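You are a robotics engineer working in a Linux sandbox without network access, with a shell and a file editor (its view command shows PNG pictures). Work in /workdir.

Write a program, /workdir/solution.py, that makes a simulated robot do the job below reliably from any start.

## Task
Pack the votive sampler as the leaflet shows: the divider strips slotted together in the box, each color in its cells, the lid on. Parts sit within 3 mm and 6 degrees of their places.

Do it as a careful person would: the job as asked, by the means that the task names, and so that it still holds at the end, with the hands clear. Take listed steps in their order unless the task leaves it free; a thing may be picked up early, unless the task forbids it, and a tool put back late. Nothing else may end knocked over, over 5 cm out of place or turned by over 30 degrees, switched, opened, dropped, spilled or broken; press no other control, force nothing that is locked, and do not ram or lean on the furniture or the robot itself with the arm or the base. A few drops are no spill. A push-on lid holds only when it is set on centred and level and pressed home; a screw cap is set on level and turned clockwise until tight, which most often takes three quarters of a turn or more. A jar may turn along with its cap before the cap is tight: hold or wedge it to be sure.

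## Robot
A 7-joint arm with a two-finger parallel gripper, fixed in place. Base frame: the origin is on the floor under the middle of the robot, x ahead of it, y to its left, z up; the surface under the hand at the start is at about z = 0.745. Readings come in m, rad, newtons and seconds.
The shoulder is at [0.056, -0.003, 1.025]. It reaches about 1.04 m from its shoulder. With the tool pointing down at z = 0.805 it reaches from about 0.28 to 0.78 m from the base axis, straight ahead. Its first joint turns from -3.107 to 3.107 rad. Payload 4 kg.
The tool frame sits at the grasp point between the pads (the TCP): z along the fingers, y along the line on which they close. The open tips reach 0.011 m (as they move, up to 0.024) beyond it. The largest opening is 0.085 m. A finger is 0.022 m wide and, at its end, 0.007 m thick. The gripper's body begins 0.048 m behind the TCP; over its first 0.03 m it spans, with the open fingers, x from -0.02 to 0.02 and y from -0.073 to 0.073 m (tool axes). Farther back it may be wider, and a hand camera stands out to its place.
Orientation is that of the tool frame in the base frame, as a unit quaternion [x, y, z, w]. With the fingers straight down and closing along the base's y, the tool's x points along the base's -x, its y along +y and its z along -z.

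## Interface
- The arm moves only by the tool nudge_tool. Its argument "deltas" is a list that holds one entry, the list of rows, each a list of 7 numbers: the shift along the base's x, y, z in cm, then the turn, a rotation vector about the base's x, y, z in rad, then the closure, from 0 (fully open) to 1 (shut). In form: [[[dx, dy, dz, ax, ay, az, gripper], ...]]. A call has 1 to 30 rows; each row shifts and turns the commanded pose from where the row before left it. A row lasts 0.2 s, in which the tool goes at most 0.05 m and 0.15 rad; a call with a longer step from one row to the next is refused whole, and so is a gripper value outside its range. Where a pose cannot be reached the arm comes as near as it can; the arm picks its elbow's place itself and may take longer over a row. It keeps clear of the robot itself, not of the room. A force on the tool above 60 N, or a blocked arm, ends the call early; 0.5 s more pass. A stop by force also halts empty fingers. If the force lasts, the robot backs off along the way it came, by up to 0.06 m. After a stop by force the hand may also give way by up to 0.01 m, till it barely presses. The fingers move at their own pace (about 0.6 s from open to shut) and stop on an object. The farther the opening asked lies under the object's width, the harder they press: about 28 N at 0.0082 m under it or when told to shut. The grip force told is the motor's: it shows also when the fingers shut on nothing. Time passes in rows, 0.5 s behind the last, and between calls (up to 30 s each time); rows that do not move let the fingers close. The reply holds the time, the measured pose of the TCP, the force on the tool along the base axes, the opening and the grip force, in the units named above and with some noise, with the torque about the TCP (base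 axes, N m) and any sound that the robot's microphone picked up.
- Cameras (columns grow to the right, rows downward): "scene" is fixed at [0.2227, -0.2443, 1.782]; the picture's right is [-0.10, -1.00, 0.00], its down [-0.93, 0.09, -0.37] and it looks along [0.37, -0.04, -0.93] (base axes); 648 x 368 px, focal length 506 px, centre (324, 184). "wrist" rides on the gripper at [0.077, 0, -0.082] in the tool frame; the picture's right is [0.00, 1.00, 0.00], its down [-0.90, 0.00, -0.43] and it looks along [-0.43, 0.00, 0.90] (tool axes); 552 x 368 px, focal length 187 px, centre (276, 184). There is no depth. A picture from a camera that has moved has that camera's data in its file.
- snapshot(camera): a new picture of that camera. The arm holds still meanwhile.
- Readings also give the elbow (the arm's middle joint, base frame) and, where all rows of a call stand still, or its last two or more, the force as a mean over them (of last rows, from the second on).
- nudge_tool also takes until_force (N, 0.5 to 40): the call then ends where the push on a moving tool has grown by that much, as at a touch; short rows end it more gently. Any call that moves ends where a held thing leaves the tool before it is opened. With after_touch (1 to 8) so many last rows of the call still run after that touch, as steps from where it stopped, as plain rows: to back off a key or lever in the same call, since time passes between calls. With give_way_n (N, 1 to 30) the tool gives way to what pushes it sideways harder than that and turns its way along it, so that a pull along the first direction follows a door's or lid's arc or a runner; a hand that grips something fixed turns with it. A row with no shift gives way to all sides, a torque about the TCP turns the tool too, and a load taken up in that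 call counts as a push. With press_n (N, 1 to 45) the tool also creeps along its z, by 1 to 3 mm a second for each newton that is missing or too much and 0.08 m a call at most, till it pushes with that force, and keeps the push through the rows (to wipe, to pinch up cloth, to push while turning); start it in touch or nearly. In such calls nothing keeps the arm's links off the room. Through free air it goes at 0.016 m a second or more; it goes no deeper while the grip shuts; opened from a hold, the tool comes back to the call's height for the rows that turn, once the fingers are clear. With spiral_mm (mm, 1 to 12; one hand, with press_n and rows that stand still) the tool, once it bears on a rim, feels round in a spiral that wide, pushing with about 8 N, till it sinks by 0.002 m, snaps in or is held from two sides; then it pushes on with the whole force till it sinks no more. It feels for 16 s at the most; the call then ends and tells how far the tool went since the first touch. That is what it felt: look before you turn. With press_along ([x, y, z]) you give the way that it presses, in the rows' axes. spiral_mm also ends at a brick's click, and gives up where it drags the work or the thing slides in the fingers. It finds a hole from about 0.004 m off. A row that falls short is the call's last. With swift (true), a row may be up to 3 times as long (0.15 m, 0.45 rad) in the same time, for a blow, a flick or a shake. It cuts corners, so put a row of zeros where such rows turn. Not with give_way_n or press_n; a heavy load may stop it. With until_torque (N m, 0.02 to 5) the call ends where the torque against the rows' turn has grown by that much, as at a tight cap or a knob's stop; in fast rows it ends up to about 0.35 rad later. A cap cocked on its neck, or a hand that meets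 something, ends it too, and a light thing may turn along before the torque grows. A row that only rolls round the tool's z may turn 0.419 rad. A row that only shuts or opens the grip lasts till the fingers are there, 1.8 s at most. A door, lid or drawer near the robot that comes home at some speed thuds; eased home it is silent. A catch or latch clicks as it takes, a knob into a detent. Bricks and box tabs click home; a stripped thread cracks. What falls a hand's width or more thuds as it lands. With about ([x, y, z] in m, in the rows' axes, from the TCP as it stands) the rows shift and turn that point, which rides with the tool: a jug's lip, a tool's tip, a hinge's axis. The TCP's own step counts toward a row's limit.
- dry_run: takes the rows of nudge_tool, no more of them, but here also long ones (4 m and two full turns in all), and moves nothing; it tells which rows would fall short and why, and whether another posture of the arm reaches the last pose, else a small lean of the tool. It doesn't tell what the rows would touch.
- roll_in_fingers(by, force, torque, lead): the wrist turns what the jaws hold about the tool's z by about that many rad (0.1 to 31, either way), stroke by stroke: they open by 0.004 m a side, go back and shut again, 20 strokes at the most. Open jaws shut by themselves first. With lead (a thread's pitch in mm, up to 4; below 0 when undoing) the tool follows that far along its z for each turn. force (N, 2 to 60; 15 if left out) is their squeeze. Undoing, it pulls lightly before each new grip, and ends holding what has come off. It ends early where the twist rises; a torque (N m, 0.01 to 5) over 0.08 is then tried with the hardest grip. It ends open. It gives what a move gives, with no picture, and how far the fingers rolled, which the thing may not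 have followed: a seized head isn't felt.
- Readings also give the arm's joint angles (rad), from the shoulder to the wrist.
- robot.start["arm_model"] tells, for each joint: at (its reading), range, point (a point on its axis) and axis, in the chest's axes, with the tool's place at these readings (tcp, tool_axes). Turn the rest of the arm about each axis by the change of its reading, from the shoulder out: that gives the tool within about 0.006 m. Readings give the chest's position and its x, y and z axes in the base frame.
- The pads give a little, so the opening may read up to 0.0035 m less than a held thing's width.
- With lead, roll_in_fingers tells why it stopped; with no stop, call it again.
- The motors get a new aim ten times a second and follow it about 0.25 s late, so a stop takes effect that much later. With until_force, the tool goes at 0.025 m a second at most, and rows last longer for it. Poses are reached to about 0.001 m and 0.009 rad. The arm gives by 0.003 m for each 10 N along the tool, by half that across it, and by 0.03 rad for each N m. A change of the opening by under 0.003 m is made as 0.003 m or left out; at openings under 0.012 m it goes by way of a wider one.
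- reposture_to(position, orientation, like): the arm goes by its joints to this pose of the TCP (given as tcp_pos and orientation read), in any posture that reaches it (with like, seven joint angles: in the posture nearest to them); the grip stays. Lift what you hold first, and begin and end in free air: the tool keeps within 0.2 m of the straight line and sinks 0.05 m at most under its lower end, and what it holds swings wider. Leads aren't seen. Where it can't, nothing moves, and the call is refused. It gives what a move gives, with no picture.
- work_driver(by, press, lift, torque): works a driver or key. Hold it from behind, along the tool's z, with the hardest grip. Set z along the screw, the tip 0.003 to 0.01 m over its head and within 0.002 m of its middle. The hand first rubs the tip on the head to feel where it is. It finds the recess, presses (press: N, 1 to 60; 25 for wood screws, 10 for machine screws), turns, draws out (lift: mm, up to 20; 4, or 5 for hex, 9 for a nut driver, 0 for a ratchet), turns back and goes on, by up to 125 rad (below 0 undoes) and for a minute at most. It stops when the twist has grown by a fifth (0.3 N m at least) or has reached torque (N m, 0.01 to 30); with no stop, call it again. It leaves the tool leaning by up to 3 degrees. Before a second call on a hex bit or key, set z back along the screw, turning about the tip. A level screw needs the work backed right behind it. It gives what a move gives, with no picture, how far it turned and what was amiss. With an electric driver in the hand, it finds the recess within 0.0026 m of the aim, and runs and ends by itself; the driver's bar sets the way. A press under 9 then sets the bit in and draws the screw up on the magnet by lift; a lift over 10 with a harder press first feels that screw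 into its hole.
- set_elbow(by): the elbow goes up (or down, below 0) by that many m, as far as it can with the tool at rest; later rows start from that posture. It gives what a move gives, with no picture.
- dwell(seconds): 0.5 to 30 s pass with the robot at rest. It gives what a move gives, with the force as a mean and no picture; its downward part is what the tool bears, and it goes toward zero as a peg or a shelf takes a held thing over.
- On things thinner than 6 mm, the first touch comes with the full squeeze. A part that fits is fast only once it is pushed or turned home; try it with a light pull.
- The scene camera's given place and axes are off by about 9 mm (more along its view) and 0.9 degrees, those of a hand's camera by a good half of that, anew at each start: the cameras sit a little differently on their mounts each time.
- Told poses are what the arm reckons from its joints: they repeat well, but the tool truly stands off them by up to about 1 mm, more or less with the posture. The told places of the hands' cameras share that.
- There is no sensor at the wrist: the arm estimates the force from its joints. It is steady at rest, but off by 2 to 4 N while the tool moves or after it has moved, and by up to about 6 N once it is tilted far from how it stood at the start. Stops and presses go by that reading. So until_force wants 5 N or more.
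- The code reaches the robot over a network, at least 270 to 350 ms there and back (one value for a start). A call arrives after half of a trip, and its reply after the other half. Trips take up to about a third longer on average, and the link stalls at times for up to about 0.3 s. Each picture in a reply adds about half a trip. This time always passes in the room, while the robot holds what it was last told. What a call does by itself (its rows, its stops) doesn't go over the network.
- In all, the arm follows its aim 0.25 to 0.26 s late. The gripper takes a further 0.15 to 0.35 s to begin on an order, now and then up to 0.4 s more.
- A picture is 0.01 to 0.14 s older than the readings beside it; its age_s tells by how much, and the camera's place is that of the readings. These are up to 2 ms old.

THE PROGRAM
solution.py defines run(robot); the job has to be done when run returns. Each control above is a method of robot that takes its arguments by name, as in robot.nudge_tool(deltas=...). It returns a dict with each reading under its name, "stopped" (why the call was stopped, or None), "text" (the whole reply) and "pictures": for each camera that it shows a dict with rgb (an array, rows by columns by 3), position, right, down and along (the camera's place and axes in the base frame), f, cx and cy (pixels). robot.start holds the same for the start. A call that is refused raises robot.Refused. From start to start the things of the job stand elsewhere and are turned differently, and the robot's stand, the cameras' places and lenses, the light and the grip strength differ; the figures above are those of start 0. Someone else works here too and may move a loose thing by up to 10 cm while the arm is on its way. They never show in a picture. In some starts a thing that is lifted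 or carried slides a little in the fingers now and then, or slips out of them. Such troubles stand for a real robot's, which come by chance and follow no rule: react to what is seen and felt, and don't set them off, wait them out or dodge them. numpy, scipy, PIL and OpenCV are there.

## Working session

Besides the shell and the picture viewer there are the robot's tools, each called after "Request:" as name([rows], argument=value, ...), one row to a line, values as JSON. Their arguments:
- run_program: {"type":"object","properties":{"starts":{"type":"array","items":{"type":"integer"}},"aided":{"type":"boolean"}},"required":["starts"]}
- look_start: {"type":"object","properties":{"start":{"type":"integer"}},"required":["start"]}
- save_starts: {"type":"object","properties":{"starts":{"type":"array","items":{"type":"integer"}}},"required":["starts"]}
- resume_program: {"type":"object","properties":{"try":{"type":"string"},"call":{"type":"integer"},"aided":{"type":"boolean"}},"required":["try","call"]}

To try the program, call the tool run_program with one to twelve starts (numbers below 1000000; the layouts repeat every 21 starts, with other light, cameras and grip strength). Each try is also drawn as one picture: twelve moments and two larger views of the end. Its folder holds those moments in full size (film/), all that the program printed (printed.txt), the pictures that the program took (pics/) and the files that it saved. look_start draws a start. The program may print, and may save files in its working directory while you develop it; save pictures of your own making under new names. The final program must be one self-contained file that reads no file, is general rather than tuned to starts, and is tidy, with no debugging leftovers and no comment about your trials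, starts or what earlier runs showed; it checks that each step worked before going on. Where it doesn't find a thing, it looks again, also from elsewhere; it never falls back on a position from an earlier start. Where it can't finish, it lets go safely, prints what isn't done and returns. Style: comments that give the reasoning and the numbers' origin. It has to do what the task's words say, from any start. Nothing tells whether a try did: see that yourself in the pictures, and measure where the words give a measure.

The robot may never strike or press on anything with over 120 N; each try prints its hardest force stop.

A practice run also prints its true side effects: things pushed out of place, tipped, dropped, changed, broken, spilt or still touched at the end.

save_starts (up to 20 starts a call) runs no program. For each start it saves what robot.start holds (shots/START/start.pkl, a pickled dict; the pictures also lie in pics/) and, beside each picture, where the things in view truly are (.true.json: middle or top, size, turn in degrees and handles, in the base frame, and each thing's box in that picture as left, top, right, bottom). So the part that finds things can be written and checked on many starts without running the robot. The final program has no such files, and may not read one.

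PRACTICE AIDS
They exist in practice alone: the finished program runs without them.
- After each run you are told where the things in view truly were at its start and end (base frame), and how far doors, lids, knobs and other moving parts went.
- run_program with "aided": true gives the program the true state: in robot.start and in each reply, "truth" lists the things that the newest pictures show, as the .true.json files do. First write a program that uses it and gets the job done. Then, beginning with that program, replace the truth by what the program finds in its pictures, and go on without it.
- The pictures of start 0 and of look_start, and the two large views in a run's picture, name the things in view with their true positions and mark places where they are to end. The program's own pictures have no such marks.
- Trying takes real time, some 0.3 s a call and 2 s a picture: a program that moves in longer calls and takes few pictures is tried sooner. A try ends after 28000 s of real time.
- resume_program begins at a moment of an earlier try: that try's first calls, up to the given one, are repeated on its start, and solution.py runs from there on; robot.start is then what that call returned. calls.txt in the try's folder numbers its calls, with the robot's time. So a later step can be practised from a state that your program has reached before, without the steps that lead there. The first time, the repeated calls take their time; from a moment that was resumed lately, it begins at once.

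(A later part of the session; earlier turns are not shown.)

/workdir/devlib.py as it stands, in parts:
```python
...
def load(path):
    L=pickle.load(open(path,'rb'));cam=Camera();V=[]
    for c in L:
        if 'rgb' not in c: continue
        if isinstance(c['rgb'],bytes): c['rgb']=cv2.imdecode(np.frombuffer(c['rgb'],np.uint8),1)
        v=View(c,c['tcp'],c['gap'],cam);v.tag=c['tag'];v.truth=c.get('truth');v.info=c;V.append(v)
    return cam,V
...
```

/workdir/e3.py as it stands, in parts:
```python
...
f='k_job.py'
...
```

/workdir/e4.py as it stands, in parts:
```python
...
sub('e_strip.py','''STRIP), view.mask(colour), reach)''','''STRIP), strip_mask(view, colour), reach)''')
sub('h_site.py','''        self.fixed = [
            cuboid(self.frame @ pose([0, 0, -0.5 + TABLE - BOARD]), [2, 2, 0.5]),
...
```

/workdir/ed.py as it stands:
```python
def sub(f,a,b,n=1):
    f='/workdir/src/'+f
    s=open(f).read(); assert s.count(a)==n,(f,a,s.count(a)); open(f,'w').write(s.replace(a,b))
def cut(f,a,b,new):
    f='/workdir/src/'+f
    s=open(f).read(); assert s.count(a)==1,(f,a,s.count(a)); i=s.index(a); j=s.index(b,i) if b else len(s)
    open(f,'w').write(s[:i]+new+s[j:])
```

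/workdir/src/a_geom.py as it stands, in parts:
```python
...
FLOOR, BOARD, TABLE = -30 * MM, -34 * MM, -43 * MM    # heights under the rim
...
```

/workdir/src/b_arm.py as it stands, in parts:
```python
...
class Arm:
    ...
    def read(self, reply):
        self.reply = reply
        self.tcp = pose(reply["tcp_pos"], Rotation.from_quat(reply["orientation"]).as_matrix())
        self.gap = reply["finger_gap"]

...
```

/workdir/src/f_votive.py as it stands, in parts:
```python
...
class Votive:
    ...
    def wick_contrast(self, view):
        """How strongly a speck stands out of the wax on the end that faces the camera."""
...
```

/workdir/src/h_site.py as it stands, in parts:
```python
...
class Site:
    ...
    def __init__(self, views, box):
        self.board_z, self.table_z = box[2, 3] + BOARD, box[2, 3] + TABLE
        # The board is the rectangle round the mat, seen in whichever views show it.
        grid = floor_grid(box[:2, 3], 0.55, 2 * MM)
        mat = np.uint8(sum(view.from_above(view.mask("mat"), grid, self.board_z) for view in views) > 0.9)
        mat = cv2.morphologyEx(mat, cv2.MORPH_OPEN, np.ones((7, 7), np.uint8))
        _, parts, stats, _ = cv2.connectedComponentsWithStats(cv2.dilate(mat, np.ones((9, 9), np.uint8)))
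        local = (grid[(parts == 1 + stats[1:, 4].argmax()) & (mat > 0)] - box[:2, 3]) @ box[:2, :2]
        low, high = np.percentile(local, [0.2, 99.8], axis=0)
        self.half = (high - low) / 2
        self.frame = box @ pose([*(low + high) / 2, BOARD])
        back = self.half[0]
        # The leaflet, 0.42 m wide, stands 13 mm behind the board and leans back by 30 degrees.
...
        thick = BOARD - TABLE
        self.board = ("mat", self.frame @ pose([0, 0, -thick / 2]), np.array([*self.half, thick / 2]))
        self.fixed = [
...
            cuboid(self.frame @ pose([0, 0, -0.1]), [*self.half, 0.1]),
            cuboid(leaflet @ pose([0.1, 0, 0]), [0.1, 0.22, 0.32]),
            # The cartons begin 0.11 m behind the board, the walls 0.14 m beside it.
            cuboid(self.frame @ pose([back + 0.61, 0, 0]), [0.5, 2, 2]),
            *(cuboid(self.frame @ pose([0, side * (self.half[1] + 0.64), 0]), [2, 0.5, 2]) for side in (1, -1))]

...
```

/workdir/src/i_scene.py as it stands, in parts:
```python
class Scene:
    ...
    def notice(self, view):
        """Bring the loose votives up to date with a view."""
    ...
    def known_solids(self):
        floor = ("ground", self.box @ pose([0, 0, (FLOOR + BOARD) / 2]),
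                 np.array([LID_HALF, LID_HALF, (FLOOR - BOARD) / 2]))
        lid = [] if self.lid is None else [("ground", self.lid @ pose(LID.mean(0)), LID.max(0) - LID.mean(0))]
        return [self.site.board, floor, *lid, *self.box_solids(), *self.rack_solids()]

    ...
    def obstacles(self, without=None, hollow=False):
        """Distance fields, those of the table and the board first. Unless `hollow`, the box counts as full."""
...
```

Request:
run_program(starts=[200,201,202,203,204,205,206,207,208,209,210,211], aided=false)

```text
start 200: the program crashed; ended at 62 s after 28 calls; force stops 0; side effects: none; picture: runs/036_start200/film.png
truly, at the start (base frame, m): brown divider strip middle [0.615, -0.228, 0.768], turned 0.0 degrees; white divider strip middle [0.615, -0.261, 0.768], turned 0.0 degrees; brown divider strip middle [0.615, -0.294, 0.768], turned 0.0 degrees; white divider strip middle [0.615, -0.327, 0.768], turned 0.0 degrees; pink votive middle [0.492, 0.022, 0.779], turned 145.0 degrees; pink votive middle [0.588, 0.113, 0.779], turned -173.0 degrees; pink votive middle [0.589, 0.232, 0.779], turned -65.0 degrees; green votive middle [0.44, 0.102, 0.77], turned 100.0 degrees; green votive middle [0.728, -0.046, 0.779], turned 21.0 degrees; green votive middle [0.748, 0.205, 0.779], turned -5.0 degrees; purple votive middle [0.516, 0.237, 0.779], turned -83.0 degrees; purple votive middle [0.74, 0.027, 0.779], turned 43.0 degrees; purple votive middle [0.666, 0.086, 0.779], turned -66.0 degrees; window lid middle [0.547, -0.506, 0.792], turned 28.0 degrees; sampler box middle [0.58, -0.11, 0.771], turned -90.0 degrees; sampler packing board middle [0.625, -0.11, 0.754], turned -90.0 degrees
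truly, at the end (base frame, m): brown divider strip middle [0.615, -0.228, 0.768], turned 0.0 degrees; white divider strip middle [0.615, -0.261, 0.768], turned 0.0 degrees; brown divider strip middle [0.615, -0.294, 0.768], turned 0.0 degrees; white divider strip middle [0.615, -0.327, 0.768], turned 0.0 degrees; pink votive middle [0.492, 0.022, 0.779], turned 145.0 degrees; pink votive middle [0.588, 0.113, 0.779], turned -173.0 degrees; pink votive middle [0.589, 0.232, 0.779], turned -65.0 degrees; green votive middle [0.44, 0.102, 0.77], turned 100.0 degrees; green votive middle [0.728, -0.046, 0.779], turned 21.0 degrees; green votive middle [0.748, 0.205, 0.779], turned -5.0 degrees; purple votive middle [0.516, 0.237, 0.779], turned -83.0 degrees; purple votive middle [0.74, 0.027, 0.779], turned 43.0 degrees; purple votive middle [0.666, 0.086, 0.779], turned -66.0 degrees; window lid middle [0.547, -0.506, 0.792], turned 28.0 degrees; sampler box middle [0.58, -0.11, 0.771], turned -90.0 degrees; sampler packing board middle [0.625, -0.11, 0.754], turned -90.0 degrees
Traceback (most recent call last):
  File "solution.py", line 1882, in run
    trouble = job.pack()
  File "solution.py", line 1869, in pack
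    self.step(again=failures > 0)
    ~~~~~~~~~^^^^^^^^^^^^^^^^^^^^
  File "solution.py", line 1852, in step
    self.start(again)
    ~~~~~~~~~~^^^^^^^
  File "solution.py", line 1462, in start
    self.scene = Scene(views, box)
                 ~~~~~^^^^^^^^^^^^
  File "solution.py", line 981, in __init__
    self.site, self.box = Site(views, box), box
                          ~~~~^^^^^^^^^^^^
  File "solution.py", line 954, in __init__
    leaflet = self.frame @ pose([back + 13 * MM, 0, -thick], turn("y", 30))
                                                     ^^^^^
UnboundLocalError: cannot access local variable 'thick' where it is not associated with a value

start 201: the program crashed; ended at 64 s after 28 calls; force stops 0; side effects: none; picture: runs/036_start201/film.png
truly, at the start (base frame, m): brown divider strip middle [0.615, -0.378, 0.768], turned 0.0 degrees; white divider strip middle [0.615, -0.411, 0.768], turned 0.0 degrees; brown divider strip middle [0.615, -0.444, 0.768], turned 0.0 degrees; white divider strip middle [0.615, -0.477, 0.768], turned 0.0 degrees; pink votive middle [0.544, 0.041, 0.779], turned 97.0 degrees; pink votive middle [0.661, -0.048, 0.779], turned -15.0 degrees; pink votive middle [0.462, 0.094, 0.773], turned -133.0 degrees; green votive middle [0.628, 0.089, 0.779], turned 139.0 degrees; green votive middle [0.725, -0.309, 0.779], turned -46.0 degrees; green votive middle [0.757, 0.049, 0.779], turned 17.0 degrees; purple votive middle [0.38, 0.006, 0.77], turned 46.0 degrees; purple votive middle [0.615, -0.125, 0.779], turned -90.0 degrees; purple votive middle [0.733, -0.109, 0.779], turned -143.0 degrees; window lid middle [0.597, -0.625, 0.794], turned 51.0 degrees; sampler box middle [0.58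, -0.26, 0.771], turned -90.0 degrees; sampler packing board middle [0.625, -0.26, 0.754], turned -90.0 degrees
truly, at the end (base frame, m): brown divider strip middle [0.615, -0.378, 0.768], turned 0.0 degrees; white divider strip middle [0.615, -0.411, 0.768], turned 0.0 degrees; brown divider strip middle [0.615, -0.444, 0.768], turned 0.0 degrees; white divider strip middle [0.615, -0.477, 0.768], turned 0.0 degrees; pink votive middle [0.544, 0.041, 0.779], turned 97.0 degrees; pink votive middle [0.661, -0.048, 0.779], turned -15.0 degrees; green votive middle [0.628, 0.089, 0.779], turned 139.0 degrees; green votive middle [0.725, -0.309, 0.779], turned -46.0 degrees; green votive middle [0.757, 0.049, 0.779], turned 17.0 degrees; purple votive middle [0.38, 0.006, 0.77], turned 46.0 degrees; purple votive middle [0.615, -0.125, 0.779], turned -90.0 degrees; purple votive middle [0.733, -0.109, 0.779], turned -143.0 degrees; window lid middle [0.597, -0.625, 0.794], turned 51.0 degrees; sampler box middle [0.58, -0.26, 0.771], turned -90.0 degrees; sampler packing board middle [0.625, -0.26, 0.754], turned -90.0 degrees; votive sampler leaflet middle [0.881, -0.272, 0.878], turned -90.0 degrees
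Traceback (most recent call last):
  File "solution.py", line 1882, in run
    trouble = job.pack()
  File "solution.py", line 1869, in pack
    self.step(again=failures > 0)
    ~~~~~~~~~^^^^^^^^^^^^^^^^^^^^
  File "solution.py", line 1852, in step
    self.start(again)
    ~~~~~~~~~~^^^^^^^
  File "solution.py", line 1462, in start
    self.scene = Scene(views, box)
                 ~~~~~^^^^^^^^^^^^
  File "solution.py", line 981, in __init__
    self.site, self.box = Site(views, box), box
                          ~~~~^^^^^^^^^^^^
  File "solution.py", line 954, in __init__
    leaflet = self.frame @ pose([back + 13 * MM, 0, -thick], turn("y", 30))
                                                     ^^^^^
UnboundLocalError: cannot access local variable 'thick' where it is not associated with a value

start 202: the program crashed; ended at 65 s after 29 calls; force stops 0; side effects: none; picture: runs/036_start202/film.png
truly, at the start (base frame, m): brown divider strip middle [0.665, -0.278, 0.768], turned 0.0 degrees; white divider strip middle [0.665, -0.311, 0.768], turned 0.0 degrees; brown divider strip middle [0.665, -0.344, 0.768], turned 0.0 degrees; white divider strip middle [0.665, -0.377, 0.768], turned 0.0 degrees; pink votive middle [0.661, 0.123, 0.779], turned -54.0 degrees; pink votive middle [0.665, 0.05, 0.779], turned -90.0 degrees; pink votive middle [0.438, 0.163, 0.77], turned -141.0 degrees; green votive middle [0.479, 0.05, 0.765], turned 82.0 degrees; green votive middle [0.787, -0.085, 0.779], turned -90.0 degrees; green votive middle [0.702, 0.219, 0.779], turned 105.0 degrees; purple votive middle [0.47, -0.156, 0.77], turned 12.0 degrees; purple votive middle [0.789, -0.176, 0.779], turned 132.0 degrees; purple votive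 middle [0.791, 0.035, 0.779], turned 103.0 degrees; window lid middle [0.637, -0.579, 0.794], turned 45.0 degrees; sampler box middle [0.63, -0.16, 0.771], turned -90.0 degrees
truly, at the end (base frame, m): brown divider strip middle [0.665, -0.278, 0.768], turned 0.0 degrees; white divider strip middle [0.665, -0.311, 0.768], turned 0.0 degrees; brown divider strip middle [0.665, -0.344, 0.768], turned 0.0 degrees; white divider strip middle [0.665, -0.377, 0.768], turned 0.0 degrees; pink votive middle [0.661, 0.123, 0.779], turned -54.0 degrees; pink votive middle [0.665, 0.05, 0.779], turned -90.0 degrees; pink votive middle [0.438, 0.163, 0.77], turned -141.0 degrees; green votive middle [0.479, 0.05, 0.765], turned 82.0 degrees; green votive middle [0.787, -0.085, 0.779], turned -90.0 degrees; green votive middle [0.702, 0.219, 0.779], turned 105.0 degrees; purple votive middle [0.47, -0.156, 0.77], turned 12.0 degrees; purple votive middle [0.789, -0.176, 0.779], turned 132.0 degrees; purple votive middle [0.791, 0.035, 0.779], turned 103.0 degrees; window lid middle [0.637, -0.579, 0.794], turned 45.0 degrees; sampler box middle [0.63, -0.16, 0.771], turned -90.0 degrees; sampler packing board middle [0.675, -0.16, 0.754], turned -90.0 degrees
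Traceback (most recent call last):
  File "solution.py", line 1882, in run
    trouble = job.pack()
  File "solution.py", line 1869, in pack
    self.step(again=failures > 0)
    ~~~~~~~~~^^^^^^^^^^^^^^^^^^^^
  File "solution.py", line 1852, in step
    self.start(again)
    ~~~~~~~~~~^^^^^^^
  File "solution.py", line 1462, in start
    self.scene = Scene(views, box)
                 ~~~~~^^^^^^^^^^^^
  File "solution.py", line 981, in __init__
    self.site, self.box = Site(views, box), box
                          ~~~~^^^^^^^^^^^^
  File "solution.py", line 954, in __init__
    leaflet = self.frame @ pose([back + 13 * MM, 0, -thick], turn("y", 30))
                                                     ^^^^^
UnboundLocalError: cannot access local variable 'thick' where it is not associated with a value

start 203: the program crashed; ended at 57 s after 28 calls; force stops 0; side effects: none; picture: runs/036_start203/film.png
truly, at the start (base frame, m): brown divider strip middle [0.615, -0.228, 0.768], turned 0.0 degrees; white divider strip middle [0.615, -0.261, 0.768], turned 0.0 degrees; brown divider strip middle [0.615, -0.294, 0.768], turned 0.0 degrees; white divider strip middle [0.615, -0.327, 0.768], turned 0.0 degrees; pink votive middle [0.46, 0.066, 0.77], turned 4.0 degrees; pink votive middle [0.725, -0.058, 0.779], turned 60.0 degrees; pink votive middle [0.607, 0.148, 0.779], turned 120.0 degrees; green votive middle [0.53, 0.147, 0.779], turned 131.0 degrees; green votive middle [0.69, 0.025, 0.779], turned -90.0 degrees; green votive middle [0.818, 0.21, 0.765], turned -82.0 degrees; purple votive middle [0.613, 0.255, 0.779], turned 126.0 degrees; purple votive middle [0.622, 0.043, 0.779], turned -180.0 degrees; purple votive middle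 [0.69, 0.1, 0.779], turned -90.0 degrees; window lid middle [0.591, -0.485, 0.794], turned 174.0 degrees; sampler box middle [0.58, -0.11, 0.771], turned -90.0 degrees; sampler packing board middle [0.625, -0.11, 0.754], turned -90.0 degrees
truly, at the end (base frame, m): brown divider strip middle [0.615, -0.228, 0.768], turned 0.0 degrees; white divider strip middle [0.615, -0.261, 0.768], turned 0.0 degrees; brown divider strip middle [0.615, -0.294, 0.768], turned 0.0 degrees; white divider strip middle [0.615, -0.327, 0.768], turned 0.0 degrees; pink votive middle [0.46, 0.066, 0.77], turned 4.0 degrees; pink votive middle [0.725, -0.058, 0.779], turned 60.0 degrees; pink votive middle [0.607, 0.148, 0.779], turned 120.0 degrees; green votive middle [0.53, 0.147, 0.779], turned 131.0 degrees; green votive middle [0.69, 0.025, 0.779], turned -90.0 degrees; green votive middle [0.818, 0.21, 0.765], turned -82.0 degrees; purple votive middle [0.622, 0.043, 0.779], turned -180.0 degrees; purple votive middle [0.69, 0.1, 0.779], turned -90.0 degrees; window lid middle [0.591, -0.485, 0.794], turned 174.0 degrees; sampler box middle [0.58, -0.11, 0.771], turned -90.0 degrees; sampler packing board middle [0.625, -0.11, 0.754], turned -90.0 degrees; votive sampler leaflet middle [0.883, -0.136, 0.878], turned -89.0 degrees
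Traceback (most recent call last):
  File "solution.py", line 1882, in run
    trouble = job.pack()
  File "solution.py", line 1869, in pack
    self.step(again=failures > 0)
    ~~~~~~~~~^^^^^^^^^^^^^^^^^^^^
  File "solution.py", line 1852, in step
    self.start(again)
    ~~~~~~~~~~^^^^^^^
  File "solution.py", line 1462, in start
    self.scene = Scene(views, box)
                 ~~~~~^^^^^^^^^^^^
  File "solution.py", line 981, in __init__
    self.site, self.box = Site(views, box), box
                          ~~~~^^^^^^^^^^^^
  File "solution.py", line 954, in __init__
    leaflet = self.frame @ pose([back + 13 * MM, 0, -thick], turn("y", 30))
                                                     ^^^^^
UnboundLocalError: cannot access local variable 'thick' where it is not associated with a value

start 204: the program crashed; ended at 66 s after 29 calls; force stops 0; side effects: none; picture: runs/036_start204/film.png
truly, at the start (base frame, m): brown divider strip middle [0.665, -0.228, 0.768], turned 0.0 degrees; white divider strip middle [0.665, -0.261, 0.768], turned 0.0 degrees; brown divider strip middle [0.665, -0.294, 0.768], turned 0.0 degrees; white divider strip middle [0.665, -0.327, 0.768], turned 0.0 degrees; pink votive middle [0.656, 0.238, 0.779], turned -137.0 degrees; pink votive middle [0.637, 0.082, 0.779], turned 4.0 degrees; pink votive middle [0.572, 0.273, 0.779], turned -98.0 degrees; green votive middle [0.559, 0.089, 0.779], turned 48.0 degrees; green votive middle [0.78, -0.14, 0.779], turned 115.0 degrees; green votive middle [0.773, 0.181, 0.779], turned -91.0 degrees; purple votive middle [0.368, 0.143, 0.77], turned -33.0 degrees; purple votive middle [0.665, 0.025, 0.779], turned -90.0 degrees; purple votive middle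 [0.74, 0.1, 0.779], turned -90.0 degrees; window lid middle [0.624, -0.527, 0.794], turned -111.0 degrees; sampler box middle [0.63, -0.11, 0.771], turned -90.0 degrees; sampler packing board middle [0.675, -0.11, 0.754], turned -90.0 degrees
truly, at the end (base frame, m): brown divider strip middle [0.665, -0.228, 0.768], turned 0.0 degrees; white divider strip middle [0.665, -0.261, 0.768], turned 0.0 degrees; brown divider strip middle [0.665, -0.294, 0.768], turned 0.0 degrees; white divider strip middle [0.665, -0.327, 0.768], turned 0.0 degrees; pink votive middle [0.656, 0.238, 0.779], turned -137.0 degrees; pink votive middle [0.637, 0.082, 0.779], turned 4.0 degrees; pink votive middle [0.572, 0.273, 0.779], turned -98.0 degrees; green votive middle [0.559, 0.089, 0.779], turned 48.0 degrees; green votive middle [0.78, -0.14, 0.779], turned 115.0 degrees; green votive middle [0.773, 0.181, 0.779], turned -91.0 degrees; purple votive middle [0.368, 0.143, 0.77], turned -33.0 degrees; purple votive middle [0.665, 0.025, 0.779], turned -90.0 degrees; purple votive middle [0.74, 0.1, 0.779], turned -90.0 degrees; window lid middle [0.624, -0.527, 0.794], turned -111.0 degrees; sampler box middle [0.63, -0.11, 0.771], turned -90.0 degrees; sampler packing board middle [0.675, -0.11, 0.754], turned -90.0 degrees
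Traceback (most recent call last):
  File "solution.py", line 1882, in run
    trouble = job.pack()
  File "solution.py", line 1869, in pack
    self.step(again=failures > 0)
    ~~~~~~~~~^^^^^^^^^^^^^^^^^^^^
  File "solution.py", line 1852, in step
    self.start(again)
    ~~~~~~~~~~^^^^^^^
  File "solution.py", line 1462, in start
    self.scene = Scene(views, box)
                 ~~~~~^^^^^^^^^^^^
  File "solution.py", line 981, in __init__
    self.site, self.box = Site(views, box), box
                          ~~~~^^^^^^^^^^^^
  File "solution.py", line 954, in __init__
    leaflet = self.frame @ pose([back + 13 * MM, 0, -thick], turn("y", 30))
                                                     ^^^^^
UnboundLocalError: cannot access local variable 'thick' where it is not associated with a value

start 205: the program crashed; ended at 62 s after 28 calls; force stops 0; side effects: none; picture: runs/036_start205/film.png
truly, at the start (base frame, m): brown divider strip middle [0.665, -0.278, 0.768], turned 0.0 degrees; white divider strip middle [0.665, -0.311, 0.768], turned 0.0 degrees; brown divider strip middle [0.665, -0.344, 0.768], turned 0.0 degrees; white divider strip middle [0.665, -0.377, 0.768], turned 0.0 degrees; pink votive middle [0.552, -0.298, 0.779], turned -83.0 degrees; pink votive middle [0.754, -0.015, 0.779], turned 61.0 degrees; pink votive middle [0.638, 0.217, 0.779], turned 109.0 degrees; green votive middle [0.429, -0.104, 0.77], turned -163.0 degrees; green votive middle [0.746, -0.1, 0.779], turned 177.0 degrees; green votive middle [0.863, 0.179, 0.765], turned -99.0 degrees; purple votive middle [0.561, 0.037, 0.779], turned 124.0 degrees; purple votive middle [0.665, -0.025, 0.779], turned -90.0 degrees; purple votive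 middle [0.682, 0.048, 0.779], turned -72.0 degrees; window lid middle [0.675, -0.572, 0.794], turned 109.0 degrees; sampler box middle [0.63, -0.16, 0.771], turned -90.0 degrees; sampler packing board middle [0.675, -0.16, 0.754], turned -90.0 degrees
truly, at the end (base frame, m): brown divider strip middle [0.665, -0.278, 0.768], turned 0.0 degrees; white divider strip middle [0.665, -0.311, 0.768], turned 0.0 degrees; brown divider strip middle [0.665, -0.344, 0.768], turned 0.0 degrees; white divider strip middle [0.665, -0.377, 0.768], turned 0.0 degrees; pink votive middle [0.552, -0.298, 0.779], turned -83.0 degrees; pink votive middle [0.754, -0.015, 0.779], turned 61.0 degrees; pink votive middle [0.638, 0.217, 0.779], turned 109.0 degrees; green votive middle [0.429, -0.104, 0.77], turned -163.0 degrees; green votive middle [0.746, -0.1, 0.779], turned 177.0 degrees; green votive middle [0.863, 0.179, 0.765], turned -99.0 degrees; purple votive middle [0.561, 0.037, 0.779], turned 124.0 degrees; purple votive middle [0.665, -0.025, 0.779], turned -90.0 degrees; purple votive middle [0.682, 0.048, 0.779], turned -72.0 degrees; window lid middle [0.675, -0.572, 0.794], turned 109.0 degrees; sampler box middle [0.63, -0.16, 0.771], turned -90.0 degrees; sampler packing board middle [0.675, -0.16, 0.754], turned -90.0 degrees
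Traceback (most recent call last):
  File "solution.py", line 1882, in run
    trouble = job.pack()
  File "solution.py", line 1869, in pack
    self.step(again=failures > 0)
    ~~~~~~~~~^^^^^^^^^^^^^^^^^^^^
  File "solution.py", line 1852, in step
    self.start(again)
    ~~~~~~~~~~^^^^^^^
  File "solution.py", line 1462, in start
    self.scene = Scene(views, box)
                 ~~~~~^^^^^^^^^^^^
  File "solution.py", line 981, in __init__
    self.site, self.box = Site(views, box), box
                          ~~~~^^^^^^^^^^^^
  File "solution.py", line 954, in __init__
    leaflet = self.frame @ pose([back + 13 * MM, 0, -thick], turn("y", 30))
                                                     ^^^^^
UnboundLocalError: cannot access local variable 'thick' where it is not associated with a value

start 206: the program crashed; ended at 62 s after 29 calls; force stops 0; side effects: none; picture: runs/036_start206/film.png
truly, at the start (base frame, m): brown divider strip middle [0.615, -0.278, 0.768], turned 0.0 degrees; white divider strip middle [0.615, -0.311, 0.768], turned 0.0 degrees; brown divider strip middle [0.615, -0.344, 0.768], turned 0.0 degrees; white divider strip middle [0.615, -0.377, 0.768], turned 0.0 degrees; pink votive middle [0.442, 0.088, 0.77], turned 91.0 degrees; pink votive middle [0.665, 0.035, 0.779], turned -95.0 degrees; pink votive middle [0.569, 0.138, 0.779], turned 53.0 degrees; green votive middle [0.648, 0.098, 0.779], turned -79.0 degrees; green votive middle [0.714, -0.145, 0.779], turned 2.0 degrees; green votive middle [0.701, 0.175, 0.779], turned 117.0 degrees; purple votive middle [0.344, 0.051, 0.77], turned 127.0 degrees; purple votive middle [0.615, -0.025, 0.779], turned -90.0 degrees; purple votive middle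 [0.729, 0.037, 0.779], turned -169.0 degrees; window lid middle [0.606, -0.559, 0.794], turned -101.0 degrees
truly, at the end (base frame, m): brown divider strip middle [0.615, -0.278, 0.768], turned 0.0 degrees; white divider strip middle [0.615, -0.311, 0.768], turned 0.0 degrees; brown divider strip middle [0.615, -0.344, 0.768], turned 0.0 degrees; white divider strip middle [0.615, -0.377, 0.768], turned 0.0 degrees; pink votive middle [0.665, 0.035, 0.779], turned -95.0 degrees; pink votive middle [0.569, 0.138, 0.779], turned 53.0 degrees; green votive middle [0.648, 0.098, 0.779], turned -79.0 degrees; green votive middle [0.714, -0.145, 0.779], turned 2.0 degrees; green votive middle [0.701, 0.175, 0.779], turned 117.0 degrees; purple votive middle [0.344, 0.051, 0.77], turned 127.0 degrees; purple votive middle [0.615, -0.025, 0.779], turned -90.0 degrees; purple votive middle [0.729, 0.037, 0.779], turned -169.0 degrees; window lid middle [0.606, -0.559, 0.794], turned -101.0 degrees; sampler box middle [0.58, -0.16, 0.771], turned -90.0 degrees; sampler packing board middle [0.625, -0.16, 0.754], turned -90.0 degrees; votive sampler leaflet middle [0.881, -0.175, 0.878], turned -91.0 degrees
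Traceback (most recent call last):
  File "solution.py", line 1882, in run
    trouble = job.pack()
  File "solution.py", line 1869, in pack
    self.step(again=failures > 0)
    ~~~~~~~~~^^^^^^^^^^^^^^^^^^^^
  File "solution.py", line 1852, in step
    self.start(again)
    ~~~~~~~~~~^^^^^^^
  File "solution.py", line 1462, in start
    self.scene = Scene(views, box)
                 ~~~~~^^^^^^^^^^^^
  File "solution.py", line 981, in __init__
    self.site, self.box = Site(views, box), box
                          ~~~~^^^^^^^^^^^^
  File "solution.py", line 954, in __init__
    leaflet = self.frame @ pose([back + 13 * MM, 0, -thick], turn("y", 30))
                                                     ^^^^^
UnboundLocalError: cannot access local variable 'thick' where it is not associated with a value

start 207: the program crashed; ended at 64 s after 28 calls; force stops 0; side effects: none; picture: runs/036_start207/film.png
truly, at the start (base frame, m): brown divider strip middle [0.665, -0.178, 0.768], turned 0.0 degrees; white divider strip middle [0.665, -0.211, 0.768], turned 0.0 degrees; brown divider strip middle [0.665, -0.244, 0.768], turned 0.0 degrees; white divider strip middle [0.665, -0.277, 0.768], turned 0.0 degrees; pink votive middle [0.697, 0.202, 0.779], turned 69.0 degrees; pink votive middle [0.759, 0.055, 0.779], turned 57.0 degrees; pink votive middle [0.662, 0.314, 0.779], turned 123.0 degrees; green votive middle [0.447, 0.036, 0.77], turned -102.0 degrees; green votive middle [0.789, -0.147, 0.779], turned 132.0 degrees; green votive middle [0.814, 0.207, 0.779], turned 103.0 degrees; purple votive middle [0.559, 0.276, 0.779], turned -43.0 degrees; purple votive middle [0.778, -0.06, 0.779], turned 16.0 degrees; purple votive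 middle [0.672, 0.086, 0.779], turned -179.0 degrees; window lid middle [0.686, -0.459, 0.794], turned -142.0 degrees; sampler box middle [0.63, -0.06, 0.771], turned -90.0 degrees; sampler packing board middle [0.675, -0.06, 0.754], turned -90.0 degrees
truly, at the end (base frame, m): brown divider strip middle [0.665, -0.178, 0.768], turned 0.0 degrees; white divider strip middle [0.665, -0.211, 0.768], turned 0.0 degrees; brown divider strip middle [0.665, -0.244, 0.768], turned 0.0 degrees; white divider strip middle [0.665, -0.277, 0.768], turned 0.0 degrees; pink votive middle [0.697, 0.202, 0.779], turned 69.0 degrees; pink votive middle [0.759, 0.055, 0.779], turned 57.0 degrees; pink votive middle [0.662, 0.314, 0.779], turned 123.0 degrees; green votive middle [0.447, 0.036, 0.77], turned -102.0 degrees; green votive middle [0.789, -0.147, 0.779], turned 132.0 degrees; green votive middle [0.814, 0.207, 0.779], turned 103.0 degrees; purple votive middle [0.559, 0.276, 0.779], turned -43.0 degrees; purple votive middle [0.778, -0.06, 0.779], turned 16.0 degrees; purple votive middle [0.672, 0.086, 0.779], turned -179.0 degrees; window lid middle [0.686, -0.459, 0.794], turned -142.0 degrees; sampler box middle [0.63, -0.06, 0.771], turned -90.0 degrees; sampler packing board middle [0.675, -0.06, 0.754], turned -90.0 degrees
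Traceback (most recent call last):
  File "solution.py", line 1882, in run
    trouble = job.pack()
  File "solution.py", line 1869, in pack
    self.step(again=failures > 0)
    ~~~~~~~~~^^^^^^^^^^^^^^^^^^^^
  File "solution.py", line 1852, in step
    self.start(again)
    ~~~~~~~~~~^^^^^^^
  File "solution.py", line 1462, in start
    self.scene = Scene(views, box)
                 ~~~~~^^^^^^^^^^^^
  File "solution.py", line 981, in __init__
    self.site, self.box = Site(views, box), box
                          ~~~~^^^^^^^^^^^^
  File "solution.py", line 954, in __init__
    leaflet = self.frame @ pose([back + 13 * MM, 0, -thick], turn("y", 30))
                                                     ^^^^^
UnboundLocalError: cannot access local variable 'thick' where it is not associated with a value

start 208: the program crashed; ended at 62 s after 28 calls; force stops 0; side effects: none; picture: runs/036_start208/film.png
truly, at the start (base frame, m): brown divider strip middle [0.665, -0.278, 0.768], turned 0.0 degrees; white divider strip middle [0.665, -0.311, 0.768], turned 0.0 degrees; brown divider strip middle [0.665, -0.344, 0.768], turned 0.0 degrees; white divider strip middle [0.665, -0.377, 0.768], turned 0.0 degrees; pink votive middle [0.469, 0.067, 0.77], turned -32.0 degrees; pink votive middle [0.676, 0.058, 0.779], turned 42.0 degrees; pink votive middle [0.676, 0.202, 0.779], turned 140.0 degrees; green votive middle [0.563, 0.029, 0.779], turned -31.0 degrees; green votive middle [0.786, -0.057, 0.779], turned -60.0 degrees; green votive middle [0.762, 0.141, 0.779], turned -117.0 degrees; purple votive middle [0.599, 0.168, 0.779], turned -1.0 degrees; purple votive middle [0.665, -0.025, 0.779], turned -90.0 degrees; purple votive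 middle [0.794, 0.064, 0.779], turned -102.0 degrees; window lid middle [0.686, -0.537, 0.794], turned -150.0 degrees; sampler box middle [0.63, -0.16, 0.771], turned -90.0 degrees; sampler packing board middle [0.675, -0.16, 0.754], turned -90.0 degrees
truly, at the end (base frame, m): brown divider strip middle [0.665, -0.278, 0.768], turned 0.0 degrees; white divider strip middle [0.665, -0.311, 0.768], turned 0.0 degrees; brown divider strip middle [0.665, -0.344, 0.768], turned 0.0 degrees; white divider strip middle [0.665, -0.377, 0.768], turned 0.0 degrees; pink votive middle [0.469, 0.067, 0.77], turned -32.0 degrees; pink votive middle [0.676, 0.058, 0.779], turned 42.0 degrees; pink votive middle [0.676, 0.202, 0.779], turned 140.0 degrees; green votive middle [0.563, 0.029, 0.779], turned -31.0 degrees; green votive middle [0.786, -0.057, 0.779], turned -60.0 degrees; green votive middle [0.762, 0.141, 0.779], turned -117.0 degrees; purple votive middle [0.599, 0.168, 0.779], turned -1.0 degrees; purple votive middle [0.665, -0.025, 0.779], turned -90.0 degrees; purple votive middle [0.794, 0.064, 0.779], turned -102.0 degrees; window lid middle [0.686, -0.537, 0.794], turned -150.0 degrees; sampler box middle [0.63, -0.16, 0.771], turned -90.0 degrees; sampler packing board middle [0.675, -0.16, 0.754], turned -90.0 degrees
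Traceback (most recent call last):
  File "solution.py", line 1882, in run
    trouble = job.pack()
  File "solution.py", line 1869, in pack
    self.step(again=failures > 0)
    ~~~~~~~~~^^^^^^^^^^^^^^^^^^^^
  File "solution.py", line 1852, in step
    self.start(again)
    ~~~~~~~~~~^^^^^^^
  File "solution.py", line 1462, in start
    self.scene = Scene(views, box)
                 ~~~~~^^^^^^^^^^^^
  File "solution.py", line 981, in __init__
    self.site, self.box = Site(views, box), box
                          ~~~~^^^^^^^^^^^^
  File "solution.py", line 954, in __init__
    leaflet = self.frame @ pose([back + 13 * MM, 0, -thick], turn("y", 30))
                                                     ^^^^^
UnboundLocalError: cannot access local variable 'thick' where it is not associated with a value

start 209: the program crashed; ended at 61 s after 28 calls; force stops 0; side effects: none; picture: runs/036_start209/film.png
truly, at the start (base frame, m): brown divider strip middle [0.615, -0.328, 0.768], turned 0.0 degrees; white divider strip middle [0.615, -0.361, 0.768], turned 0.0 degrees; brown divider strip middle [0.615, -0.394, 0.768], turned 0.0 degrees; white divider strip middle [0.615, -0.427, 0.768], turned 0.0 degrees; pink votive middle [0.511, -0.062, 0.779], turned 1.0 degrees; pink votive middle [0.607, -0.06, 0.779], turned -131.0 degrees; pink votive middle [0.555, 0.081, 0.779], turned 91.0 degrees; green votive middle [0.629, 0.099, 0.779], turned -133.0 degrees; green votive middle [0.702, -0.055, 0.779], turned 80.0 degrees; green votive middle [0.816, 0.127, 0.765], turned -94.0 degrees; purple votive middle [0.374, 0.063, 0.77], turned 141.0 degrees; purple votive middle [0.741, -0.199, 0.779], turned 158.0 degrees; purple votive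 middle [0.711, 0.005, 0.779], turned 92.0 degrees; window lid middle [0.579, -0.605, 0.794], turned 36.0 degrees
truly, at the end (base frame, m): brown divider strip middle [0.615, -0.328, 0.768], turned 0.0 degrees; white divider strip middle [0.615, -0.361, 0.768], turned 0.0 degrees; brown divider strip middle [0.615, -0.394, 0.768], turned 0.0 degrees; white divider strip middle [0.615, -0.427, 0.768], turned 0.0 degrees; pink votive middle [0.511, -0.062, 0.779], turned 1.0 degrees; pink votive middle [0.607, -0.06, 0.779], turned -131.0 degrees; pink votive middle [0.555, 0.081, 0.779], turned 91.0 degrees; green votive middle [0.629, 0.099, 0.779], turned -133.0 degrees; green votive middle [0.702, -0.055, 0.779], turned 80.0 degrees; green votive middle [0.816, 0.127, 0.765], turned -94.0 degrees; purple votive middle [0.374, 0.063, 0.77], turned 141.0 degrees; purple votive middle [0.741, -0.199, 0.779], turned 158.0 degrees; purple votive middle [0.711, 0.005, 0.779], turned 92.0 degrees; window lid middle [0.579, -0.605, 0.794], turned 36.0 degrees; sampler box middle [0.58, -0.21, 0.771], turned -90.0 degrees; sampler packing board middle [0.625, -0.21, 0.754], turned -90.0 degrees
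Traceback (most recent call last):
  File "solution.py", line 1882, in run
    trouble = job.pack()
  File "solution.py", line 1869, in pack
    self.step(again=failures > 0)
    ~~~~~~~~~^^^^^^^^^^^^^^^^^^^^
  File "solution.py", line 1852, in step
    self.start(again)
    ~~~~~~~~~~^^^^^^^
  File "solution.py", line 1462, in start
    self.scene = Scene(views, box)
                 ~~~~~^^^^^^^^^^^^
  File "solution.py", line 981, in __init__
    self.site, self.box = Site(views, box), box
                          ~~~~^^^^^^^^^^^^
  File "solution.py", line 954, in __init__
    leaflet = self.frame @ pose([back + 13 * MM, 0, -thick], turn("y", 30))
                                                     ^^^^^
UnboundLocalError: cannot access local variable 'thick' where it is not associated with a value

start 210: the program crashed; ended at 59 s after 28 calls; force stops 0; side effects: none; picture: runs/036_start210/film.png
truly, at the start (base frame, m): brown divider strip middle [0.615, -0.378, 0.768], turned 0.0 degrees; white divider strip middle [0.615, -0.411, 0.768], turned 0.0 degrees; brown divider strip middle [0.615, -0.444, 0.768], turned 0.0 degrees; white divider strip middle [0.615, -0.477, 0.768], turned 0.0 degrees; pink votive middle [0.51, -0.077, 0.779], turned -88.0 degrees; pink votive middle [0.682, -0.128, 0.779], turned -72.0 degrees; pink votive middle [0.614, 0.081, 0.779], turned 1.0 degrees; green votive middle [0.535, 0.073, 0.779], turned -88.0 degrees; green votive middle [0.735, -0.289, 0.779], turned 79.0 degrees; green votive middle [0.708, 0.069, 0.779], turned 71.0 degrees; purple votive middle [0.423, -0.211, 0.77], turned 29.0 degrees; purple votive middle [0.583, -0.096, 0.779], turned 1.0 degrees; purple votive middle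 [0.644, -0.043, 0.779], turned -166.0 degrees; window lid middle [0.555, -0.608, 0.794], turned 69.0 degrees
truly, at the end (base frame, m): brown divider strip middle [0.615, -0.378, 0.768], turned 0.0 degrees; white divider strip middle [0.615, -0.411, 0.768], turned 0.0 degrees; brown divider strip middle [0.615, -0.444, 0.768], turned 0.0 degrees; white divider strip middle [0.615, -0.477, 0.768], turned 0.0 degrees; pink votive middle [0.51, -0.077, 0.779], turned -88.0 degrees; pink votive middle [0.682, -0.128, 0.779], turned -72.0 degrees; pink votive middle [0.614, 0.081, 0.779], turned 1.0 degrees; green votive middle [0.535, 0.073, 0.779], turned -88.0 degrees; green votive middle [0.735, -0.289, 0.779], turned 79.0 degrees; green votive middle [0.708, 0.069, 0.779], turned 71.0 degrees; purple votive middle [0.423, -0.211, 0.77], turned 29.0 degrees; purple votive middle [0.583, -0.096, 0.779], turned 1.0 degrees; purple votive middle [0.644, -0.043, 0.779], turned -166.0 degrees; window lid middle [0.555, -0.608, 0.794], turned 69.0 degrees; sampler box middle [0.58, -0.26, 0.771], turned -90.0 degrees; sampler packing board middle [0.625, -0.26, 0.754], turned -90.0 degrees
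Traceback (most recent call last):
  File "solution.py", line 1882, in run
    trouble = job.pack()
  File "solution.py", line 1869, in pack
    self.step(again=failures > 0)
    ~~~~~~~~~^^^^^^^^^^^^^^^^^^^^
  File "solution.py", line 1852, in step
    self.start(again)
    ~~~~~~~~~~^^^^^^^
  File "solution.py", line 1462, in start
    self.scene = Scene(views, box)
                 ~~~~~^^^^^^^^^^^^
  File "solution.py", line 981, in __init__
    self.site, self.box = Site(views, box), box
                          ~~~~^^^^^^^^^^^^
  File "solution.py", line 954, in __init__
    leaflet = self.frame @ pose([back + 13 * MM, 0, -thick], turn("y", 30))
                                                     ^^^^^
UnboundLocalError: cannot access local variable 'thick' where it is not associated with a value

start 211: the program crashed; ended at 60 s after 28 calls; force stops 0; side effects: none; picture: runs/036_start211/film.png
truly, at the start (base frame, m): brown divider strip middle [0.615, -0.228, 0.768], turned 0.0 degrees; white divider strip middle [0.615, -0.261, 0.768], turned 0.0 degrees; brown divider strip middle [0.615, -0.294, 0.768], turned 0.0 degrees; white divider strip middle [0.615, -0.327, 0.768], turned 0.0 degrees; pink votive middle [0.428, 0.227, 0.765], turned -95.0 degrees; pink votive middle [0.723, -0.044, 0.779], turned -109.0 degrees; pink votive middle [0.552, 0.22, 0.779], turned -25.0 degrees; green votive middle [0.438, -0.053, 0.77], turned -100.0 degrees; green votive middle [0.706, -0.133, 0.779], turned -8.0 degrees; green votive middle [0.709, 0.195, 0.779], turned 6.0 degrees; purple votive middle [0.461, 0.07, 0.77], turned -76.0 degrees; purple votive middle [0.573, 0.016, 0.779], turned -104.0 degrees; purple votive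 middle [0.69, 0.1, 0.779], turned -90.0 degrees; window lid middle [0.61, -0.499, 0.794], turned 127.0 degrees; sampler box middle [0.58, -0.11, 0.771], turned -90.0 degrees; sampler packing board middle [0.625, -0.11, 0.754], turned -90.0 degrees
truly, at the end (base frame, m): brown divider strip middle [0.615, -0.228, 0.768], turned 0.0 degrees; white divider strip middle [0.615, -0.261, 0.768], turned 0.0 degrees; brown divider strip middle [0.615, -0.294, 0.768], turned 0.0 degrees; white divider strip middle [0.615, -0.327, 0.768], turned 0.0 degrees; pink votive middle [0.428, 0.227, 0.765], turned -95.0 degrees; pink votive middle [0.723, -0.044, 0.779], turned -109.0 degrees; pink votive middle [0.552, 0.22, 0.779], turned -25.0 degrees; green votive middle [0.438, -0.053, 0.77], turned -100.0 degrees; green votive middle [0.706, -0.133, 0.779], turned -8.0 degrees; green votive middle [0.709, 0.195, 0.779], turned 6.0 degrees; purple votive middle [0.461, 0.07, 0.77], turned -76.0 degrees; purple votive middle [0.573, 0.016, 0.779], turned -104.0 degrees; purple votive middle [0.69, 0.1, 0.779], turned -90.0 degrees; window lid middle [0.61, -0.499, 0.794], turned 127.0 degrees; sampler box middle [0.58, -0.11, 0.771], turned -90.0 degrees; sampler packing board middle [0.625, -0.11, 0.754], turned -90.0 degrees
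Traceback (most recent call last):
  File "solution.py", line 1882, in run
    trouble = job.pack()
  File "solution.py", line 1869, in pack
    self.step(again=failures > 0)
    ~~~~~~~~~^^^^^^^^^^^^^^^^^^^^
  File "solution.py", line 1852, in step
    self.start(again)
    ~~~~~~~~~~^^^^^^^
  File "solution.py", line 1462, in start
    self.scene = Scene(views, box)
                 ~~~~~^^^^^^^^^^^^
  File "solution.py", line 981, in __init__
    self.site, self.box = Site(views, box), box
                          ~~~~^^^^^^^^^^^^
  File "solution.py", line 954, in __init__
    leaflet = self.frame @ pose([back + 13 * MM, 0, -thick], turn("y", 30))
                                                     ^^^^^
UnboundLocalError: cannot access local variable 'thick' where it is not associated with a value
```

```bash
cd /workdir && python - <<'E'
from ed import sub
sub('h_site.py','''        thick = BOARD - TABLE
''','')
sub('h_site.py','''        back = self.half[0]
''','''        back, thick = self.half[0], BOARD - TABLE
''')
E
./build.sh final; diff -r src_v7 src | grep '^>' | head -90; cat devlib.py; ls runs | tail -20
```

```text
1887 solution.py
>     """The pose with the hand tilted toward upright until it can be
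>     turned freely: wrist bent down, and little to the side."""
>         rows = [[*map(float, (B - A)[:3, 3] * 100),
>                  *map(float, Rotation.from_matrix(B[:3, :3] @ A[:3, :3].T).as_rotvec()),
>         far_side = np.where((grid - view.eye[:2]) @ axes[:, 1] > 0,
>                             mean(mat, length, 6 * MM), mean(mat, length, -6 * MM))
>     slope = np.linalg.norm(line[10:-6, column] - line[6:-10, column], axis=1)
>     slope[np.abs(np.arange(len(score)) - row) > 7] = 0
>     points = np.array([[(slot + x, 0, -depth) for slot in (-25, 25) for depth in depths] for x in range(-7, 8)]) * MM
>     light = sum(np.log(sample(view.rgb[..., 0], view.project(apply(strip, points))) + 4).mean(1) for view in views)
>     def apart(self, other):
>         return np.linalg.norm(self.middle - other.middle)
> 
>         near = np.array([(HALF_HIGH + h) * end + r * RING
>                          for h in np.arange(0, WICK, MM) for r in np.arange(0, 3 * MM, MM / 2)])
>                 if share > 0.5 and all(v.apart(votive) > 1.5 * R_FOOT for v in (*known, *found)):
>             ends = [RIBBON_HALF * side + far * MM * out for far in (25, 76)]
>             yield Marks(view, lid, *straight_edge(view, lid, *ends, side, 12), view.mask("ribbon", "brown"), reach)
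>             ends = [WINDOW_HALF * out + far * MM * side for far in (12, 62)]
>             yield Marks(view, lid, *straight_edge(view, lid, *ends, -out, 12), view.mask("lid"), min(reach, 6))
>             kernel = cross / cross.sum() - beside / beside.sum()
>             score = cv2.filter2D(ribbon, -1, kernel, borderType=cv2.BORDER_CONSTANT)
>         back, thick = self.half[0], BOARD - TABLE
>         leaflet = self.frame @ pose([back + 13 * MM, 0, -thick], turn("y", 30))
>         self.board = ("mat", self.frame @ pose([0, 0, -thick / 2]), np.array([*self.half, thick / 2]))
>             cuboid(self.frame @ pose([0, 0, -0.5 - thick]), [2, 2, 0.5]),
>             others = [old for old in self.votives if old.apart(new) > 30 * MM]
>         wall, guide = np.array([1.5, 76.5, 17]) * MM, np.array([5, 2.5, 13]) * MM
>         solids = [("white", pose(BOX_TOP * out + BOARD / 2 * UP, turn("z", bearing(out))), wall) for out, _ in SIDES]
>         solids += [("brown", pose(np.array([x, y, -17]) * MM), guide) for x in (-25, 25) for y in (-71, 71)]
>         floor = ("ground", self.box @ pose([0, 0, (FLOOR + BOARD) / 2]),
>                  np.array([LID_HALF, LID_HALF, (FLOOR - BOARD) / 2]))
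>         return self.rack + [(colour, T @ pose(STRIP_MIDDLE), STRIP_HALVES)
>                             for colour, T in self.strips if T is not without]
>         fields += [v.distance_field() for v in (*self.votives, *self.packed.values()) if v is not without]
> # One that has rolled up against something is taken by its ends,
> # with the tips 4 mm short of the wick, or else off its middle.
>     across = unit(np.cross(UP, axis) if lean(axis) % 175 > 5 else np.cross(axis, (T[:3, 3] - SHOULDER) * [1, 1, 0]))
>         # The tool's axis meets the knob's 7 mm under its top; the fingertips' lowest corner stays 2 mm over the lid.
>     for option in options:
>         start, end = shifted(option.grasp, HOVER), shifted(option.goal, 2 * HOVER) @ inv(option.held)
>         if find_way(scene, start, end, load_shape(apply(option.held, SKIRT)), lid):
>             return option
>     return None
>     return (grip for margin in margins for grip in grips if reachable(strip @ grip.grasp @ pose(-HOVER))
>             and tool_fits(strip @ grip.grasp, grip.gaps, obstacles, margin, most_roll=75))
>             if (tool_fits(goal @ inv(grip.held), [15 * MM], obstacles, 2 * MM)
>                     and min(map(scene.site.inset, apply(goal, STRIP))) > 15 * MM
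>     """Where shut fingers can come down behind a strip's end, and the least push that gives room to grip it."""
>             depths = (14, 18, 10, 22, 6, 26, 2)
>             for margin, under, tilt, z in product((2 * MM, 0), (2 * MM, MM / 2), (0, 12, 25), depths):
>         obstacles, shape = self.scene.obstacles(), hand_shape(FULL_GAP)
>                 if off_axis[k] < 25 and reachable(poses[k]) and clearance(poses[k], shape, obstacles) > 12 * MM:
>             rough = pose([*rough[:2, 3], scene.box[2, 3]], turn("z", yaw))
>             box, share = fit([view], rough, box_marks, LEVEL, (10, 5, 2, 2))
>         offsets = sorted((place[:3, :3] @ [-0.02, y, 0.15] for y in (-0.06, 0.06)), key=lambda offset: offset[0])
>         marks = partial(divider_marks, colour)
>         seen, share = fit([view], place, marks, (0, 5 * MM, 0, 0, 0, 0.05), (3, 2), place[:3, :3])
>         outline = apply(transfer.grasp @ transfer.held, STRIP_FACE)
>         self.take(transfer.grasp, width, outline, to_ground=width > STRIP_THICK)
>         choice.sort(key=lambda v: (not plan_into_cell(scene, v, cell), v.lying, -np.linalg.norm(v.middle - SHOULDER)))
>             neighbours = [v for v in scene.votives if 0 < votive.apart(v) < 4 * R_TOP]
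>                 votive = self.inspect(min(neighbours, key=votive.apart))
>         near = [v for v in scene.votives if v.colour == rough.colour and rough.apart(v) < 30 * MM]
>             axis = unit(rough.pose[:3, 2] * [1, 1, 0])
>             ends = sorted((axis, -axis), key=lambda end: -end @ back[:, 0])
>         views = [self.look_at(scene.lid[:3, 3], [back @ [x, y, 0.19] for x in (-0.03, -0.07, -0.11, -0.15)])
>                  for y in (0.04, -0.04)]
import pickle,glob,sys,time
exec(''.join(open(f).read() for f in sorted(glob.glob('/workdir/src/*.py'))))
np.set_printoptions(precision=4,suppress=True,linewidth=200)
def load(path):
    L=pickle.load(open(path,'rb'));cam=Camera();V=[]
    for c in L:
        if 'rgb' not in c: continue
        if isinstance(c['rgb'],bytes): c['rgb']=cv2.imdecode(np.frombuffer(c['rgb'],np.uint8),1)
        v=View(c,c['tcp'],c['gap'],cam);v.tag=c['tag'];v.truth=c.get('truth');v.info=c;V.append(v)
    return cam,V
def calibrated(s):
    cam,V=load(f'runs/005_start{s}/log.pkl')
    balance(cam,V[:1]);b=spot_box(V[0]);B=[v for v in V if v.tag=='box']
    b=calibrate(B+V[:3],b)
    for v in V:v.cache.clear()
    return cam,V,b
def save(name,ims,cols):
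    H=max(i.shape[0] for i in ims);W=max(i.shape[1] for i in ims)
    ims=[cv2.copyMakeBorder(np.clip(i,0,255).astype(np.uint8),0,H-i.shape[0],0,W-i.shape[1],0) for i in ims]
    while len(ims)%cols: ims.append(np.zeros_like(ims[0]))
    cv2.imwrite(name,np.vstack([np.hstack(ims[i:i+cols]) for i in range(0,len(ims),cols)])[:,:,::-1])
def draw(view,T,marks,zoom=3,crop=None,im=None):
    if im is None: im=cv2.resize(np.clip(view.rgb*1.3,0,255).astype(np.uint8),None,fx=zoom,fy=zoom,interpolation=cv2.INTER_CUBIC)
    P=[]
    for m in marks:
        e=m.errors(T)
        for p,q,k in zip(m.found,view.project(apply(T,m.points)),e):
            cv2.circle(im,tuple(((p+.5)*zoom*16).astype(int)),16,(255,255,0) if abs(k)<1 else (255,0,0),-1,shift=4);P.append(q)
            cv2.circle(im,tuple(((q+.5)*zoom*16).astype(int)),8,(0,0,255),-1,shift=4)
    if crop:
        c=(np.mean(P,0) if P else view.project(T[:3,3]))*zoom
        im=cv2.getRectSubPix(im,(crop,crop),tuple(np.round(c)))
    return im
def loadrun(path):
    cam,V=load(glob.glob(path+'*/log.pkl')[0] if not path.endswith('pkl') else path)
    cam.mount=V[-1].info['mount'];cam.gains=V[-1].info['gains']
    return cam,V
def tr(v,name): return [t for t in v.truth if name in t['name']]
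033_start1013
034_start1005
034_start1009
034_start1016
034_start114
035_start1013
035_start1016
035_start114
036_start200
036_start201
036_start202
036_start203
036_start204
036_start205
036_start206
036_start207
036_start208
036_start209
036_start210
036_start211
```

```bash
cd /workdir && cat > t70.py <<'E'
import glob,pickle,numpy as np,cv2,warnings
warnings.filterwarnings('ignore')
def mod(d):
    g={'__name__':d};exec(''.join(open(f).read() for f in sorted(glob.glob(d+'/*.py'))),g);return g
res=[]
for d in('src_v7','src'):
    g=mod(d);L=pickle.load(open('runs/035_start1013/log.pkl','rb'));cam=g['Camera']();V=[]
    for c in L:
        c['rgb']=cv2.imdecode(np.frombuffer(c['rgb'],np.uint8),1);v=g['View'](c,c['tcp'],c['gap'],cam);v.info=c;V.append(v)
    cam.mount=L[-1]['mount'];cam.gains=L[-1]['gains']
    ff=[c['ff'] for c in L if 'ff' in c][0];box=ff['box']
    ov=[v for v in V if v.info['tag']=='overview'][1:4]
    sc=g['Scene'](ov,box);out=[]
    for v in ov:
        sc.notice(v);l=g['find_lid'](v,sc.site);sc.lid=sc.lid if l is None else l
        for c,T in g['find_strips'](v,box):out.append(T)
    out+=[v.pose for v in sc.votives]+[sc.lid]+[x for _,T,h in sc.known_solids() for x in(T,h)]
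    out+=[f(np.array([[.7,0,.8],[.8,-.3,.9]])) for f in sc.obstacles()]
    s=g['find_fallen']([V[i] for i in ff['ids']],ff['colour'],ff['solids'],ff['near']);out+=[s,g['slot_contrast']([V[i] for i in ff['ids']],ff['colour'],s)]
    t=g['plan_lid'](sc);out+=[t.grasp,t.goal]
    t=g['plan_overhang'](sc,s);out+=[t.grasp,t.goal] if t else []
    t=g['plan_stand'](sc,t.goal if t else s);out+=[t.grasp,t.goal] if t else []
    t=g['plan_push'](sc,s);out+=list(t) if t else []
    for v in V:
        if v.info['tag']=='place_strip':out.append(g['strip_end'](v,v.tcp@g['pose']([0,0,.002],g['hand'](0,3).T),1,.008) or 0)
    for v in sc.votives:
        out.append(v.wick_contrast(ov[0]));t=g['plan_into_cell'](sc,v,(0,0));out+=[t.grasp] if t else []
    res.append(out)
print(len(res[0]),len(res[1]),max(np.abs(np.array(a)-b).max() for a,b in zip(*res)))
E
python t70.py
```

```text
88 88 0.0
```

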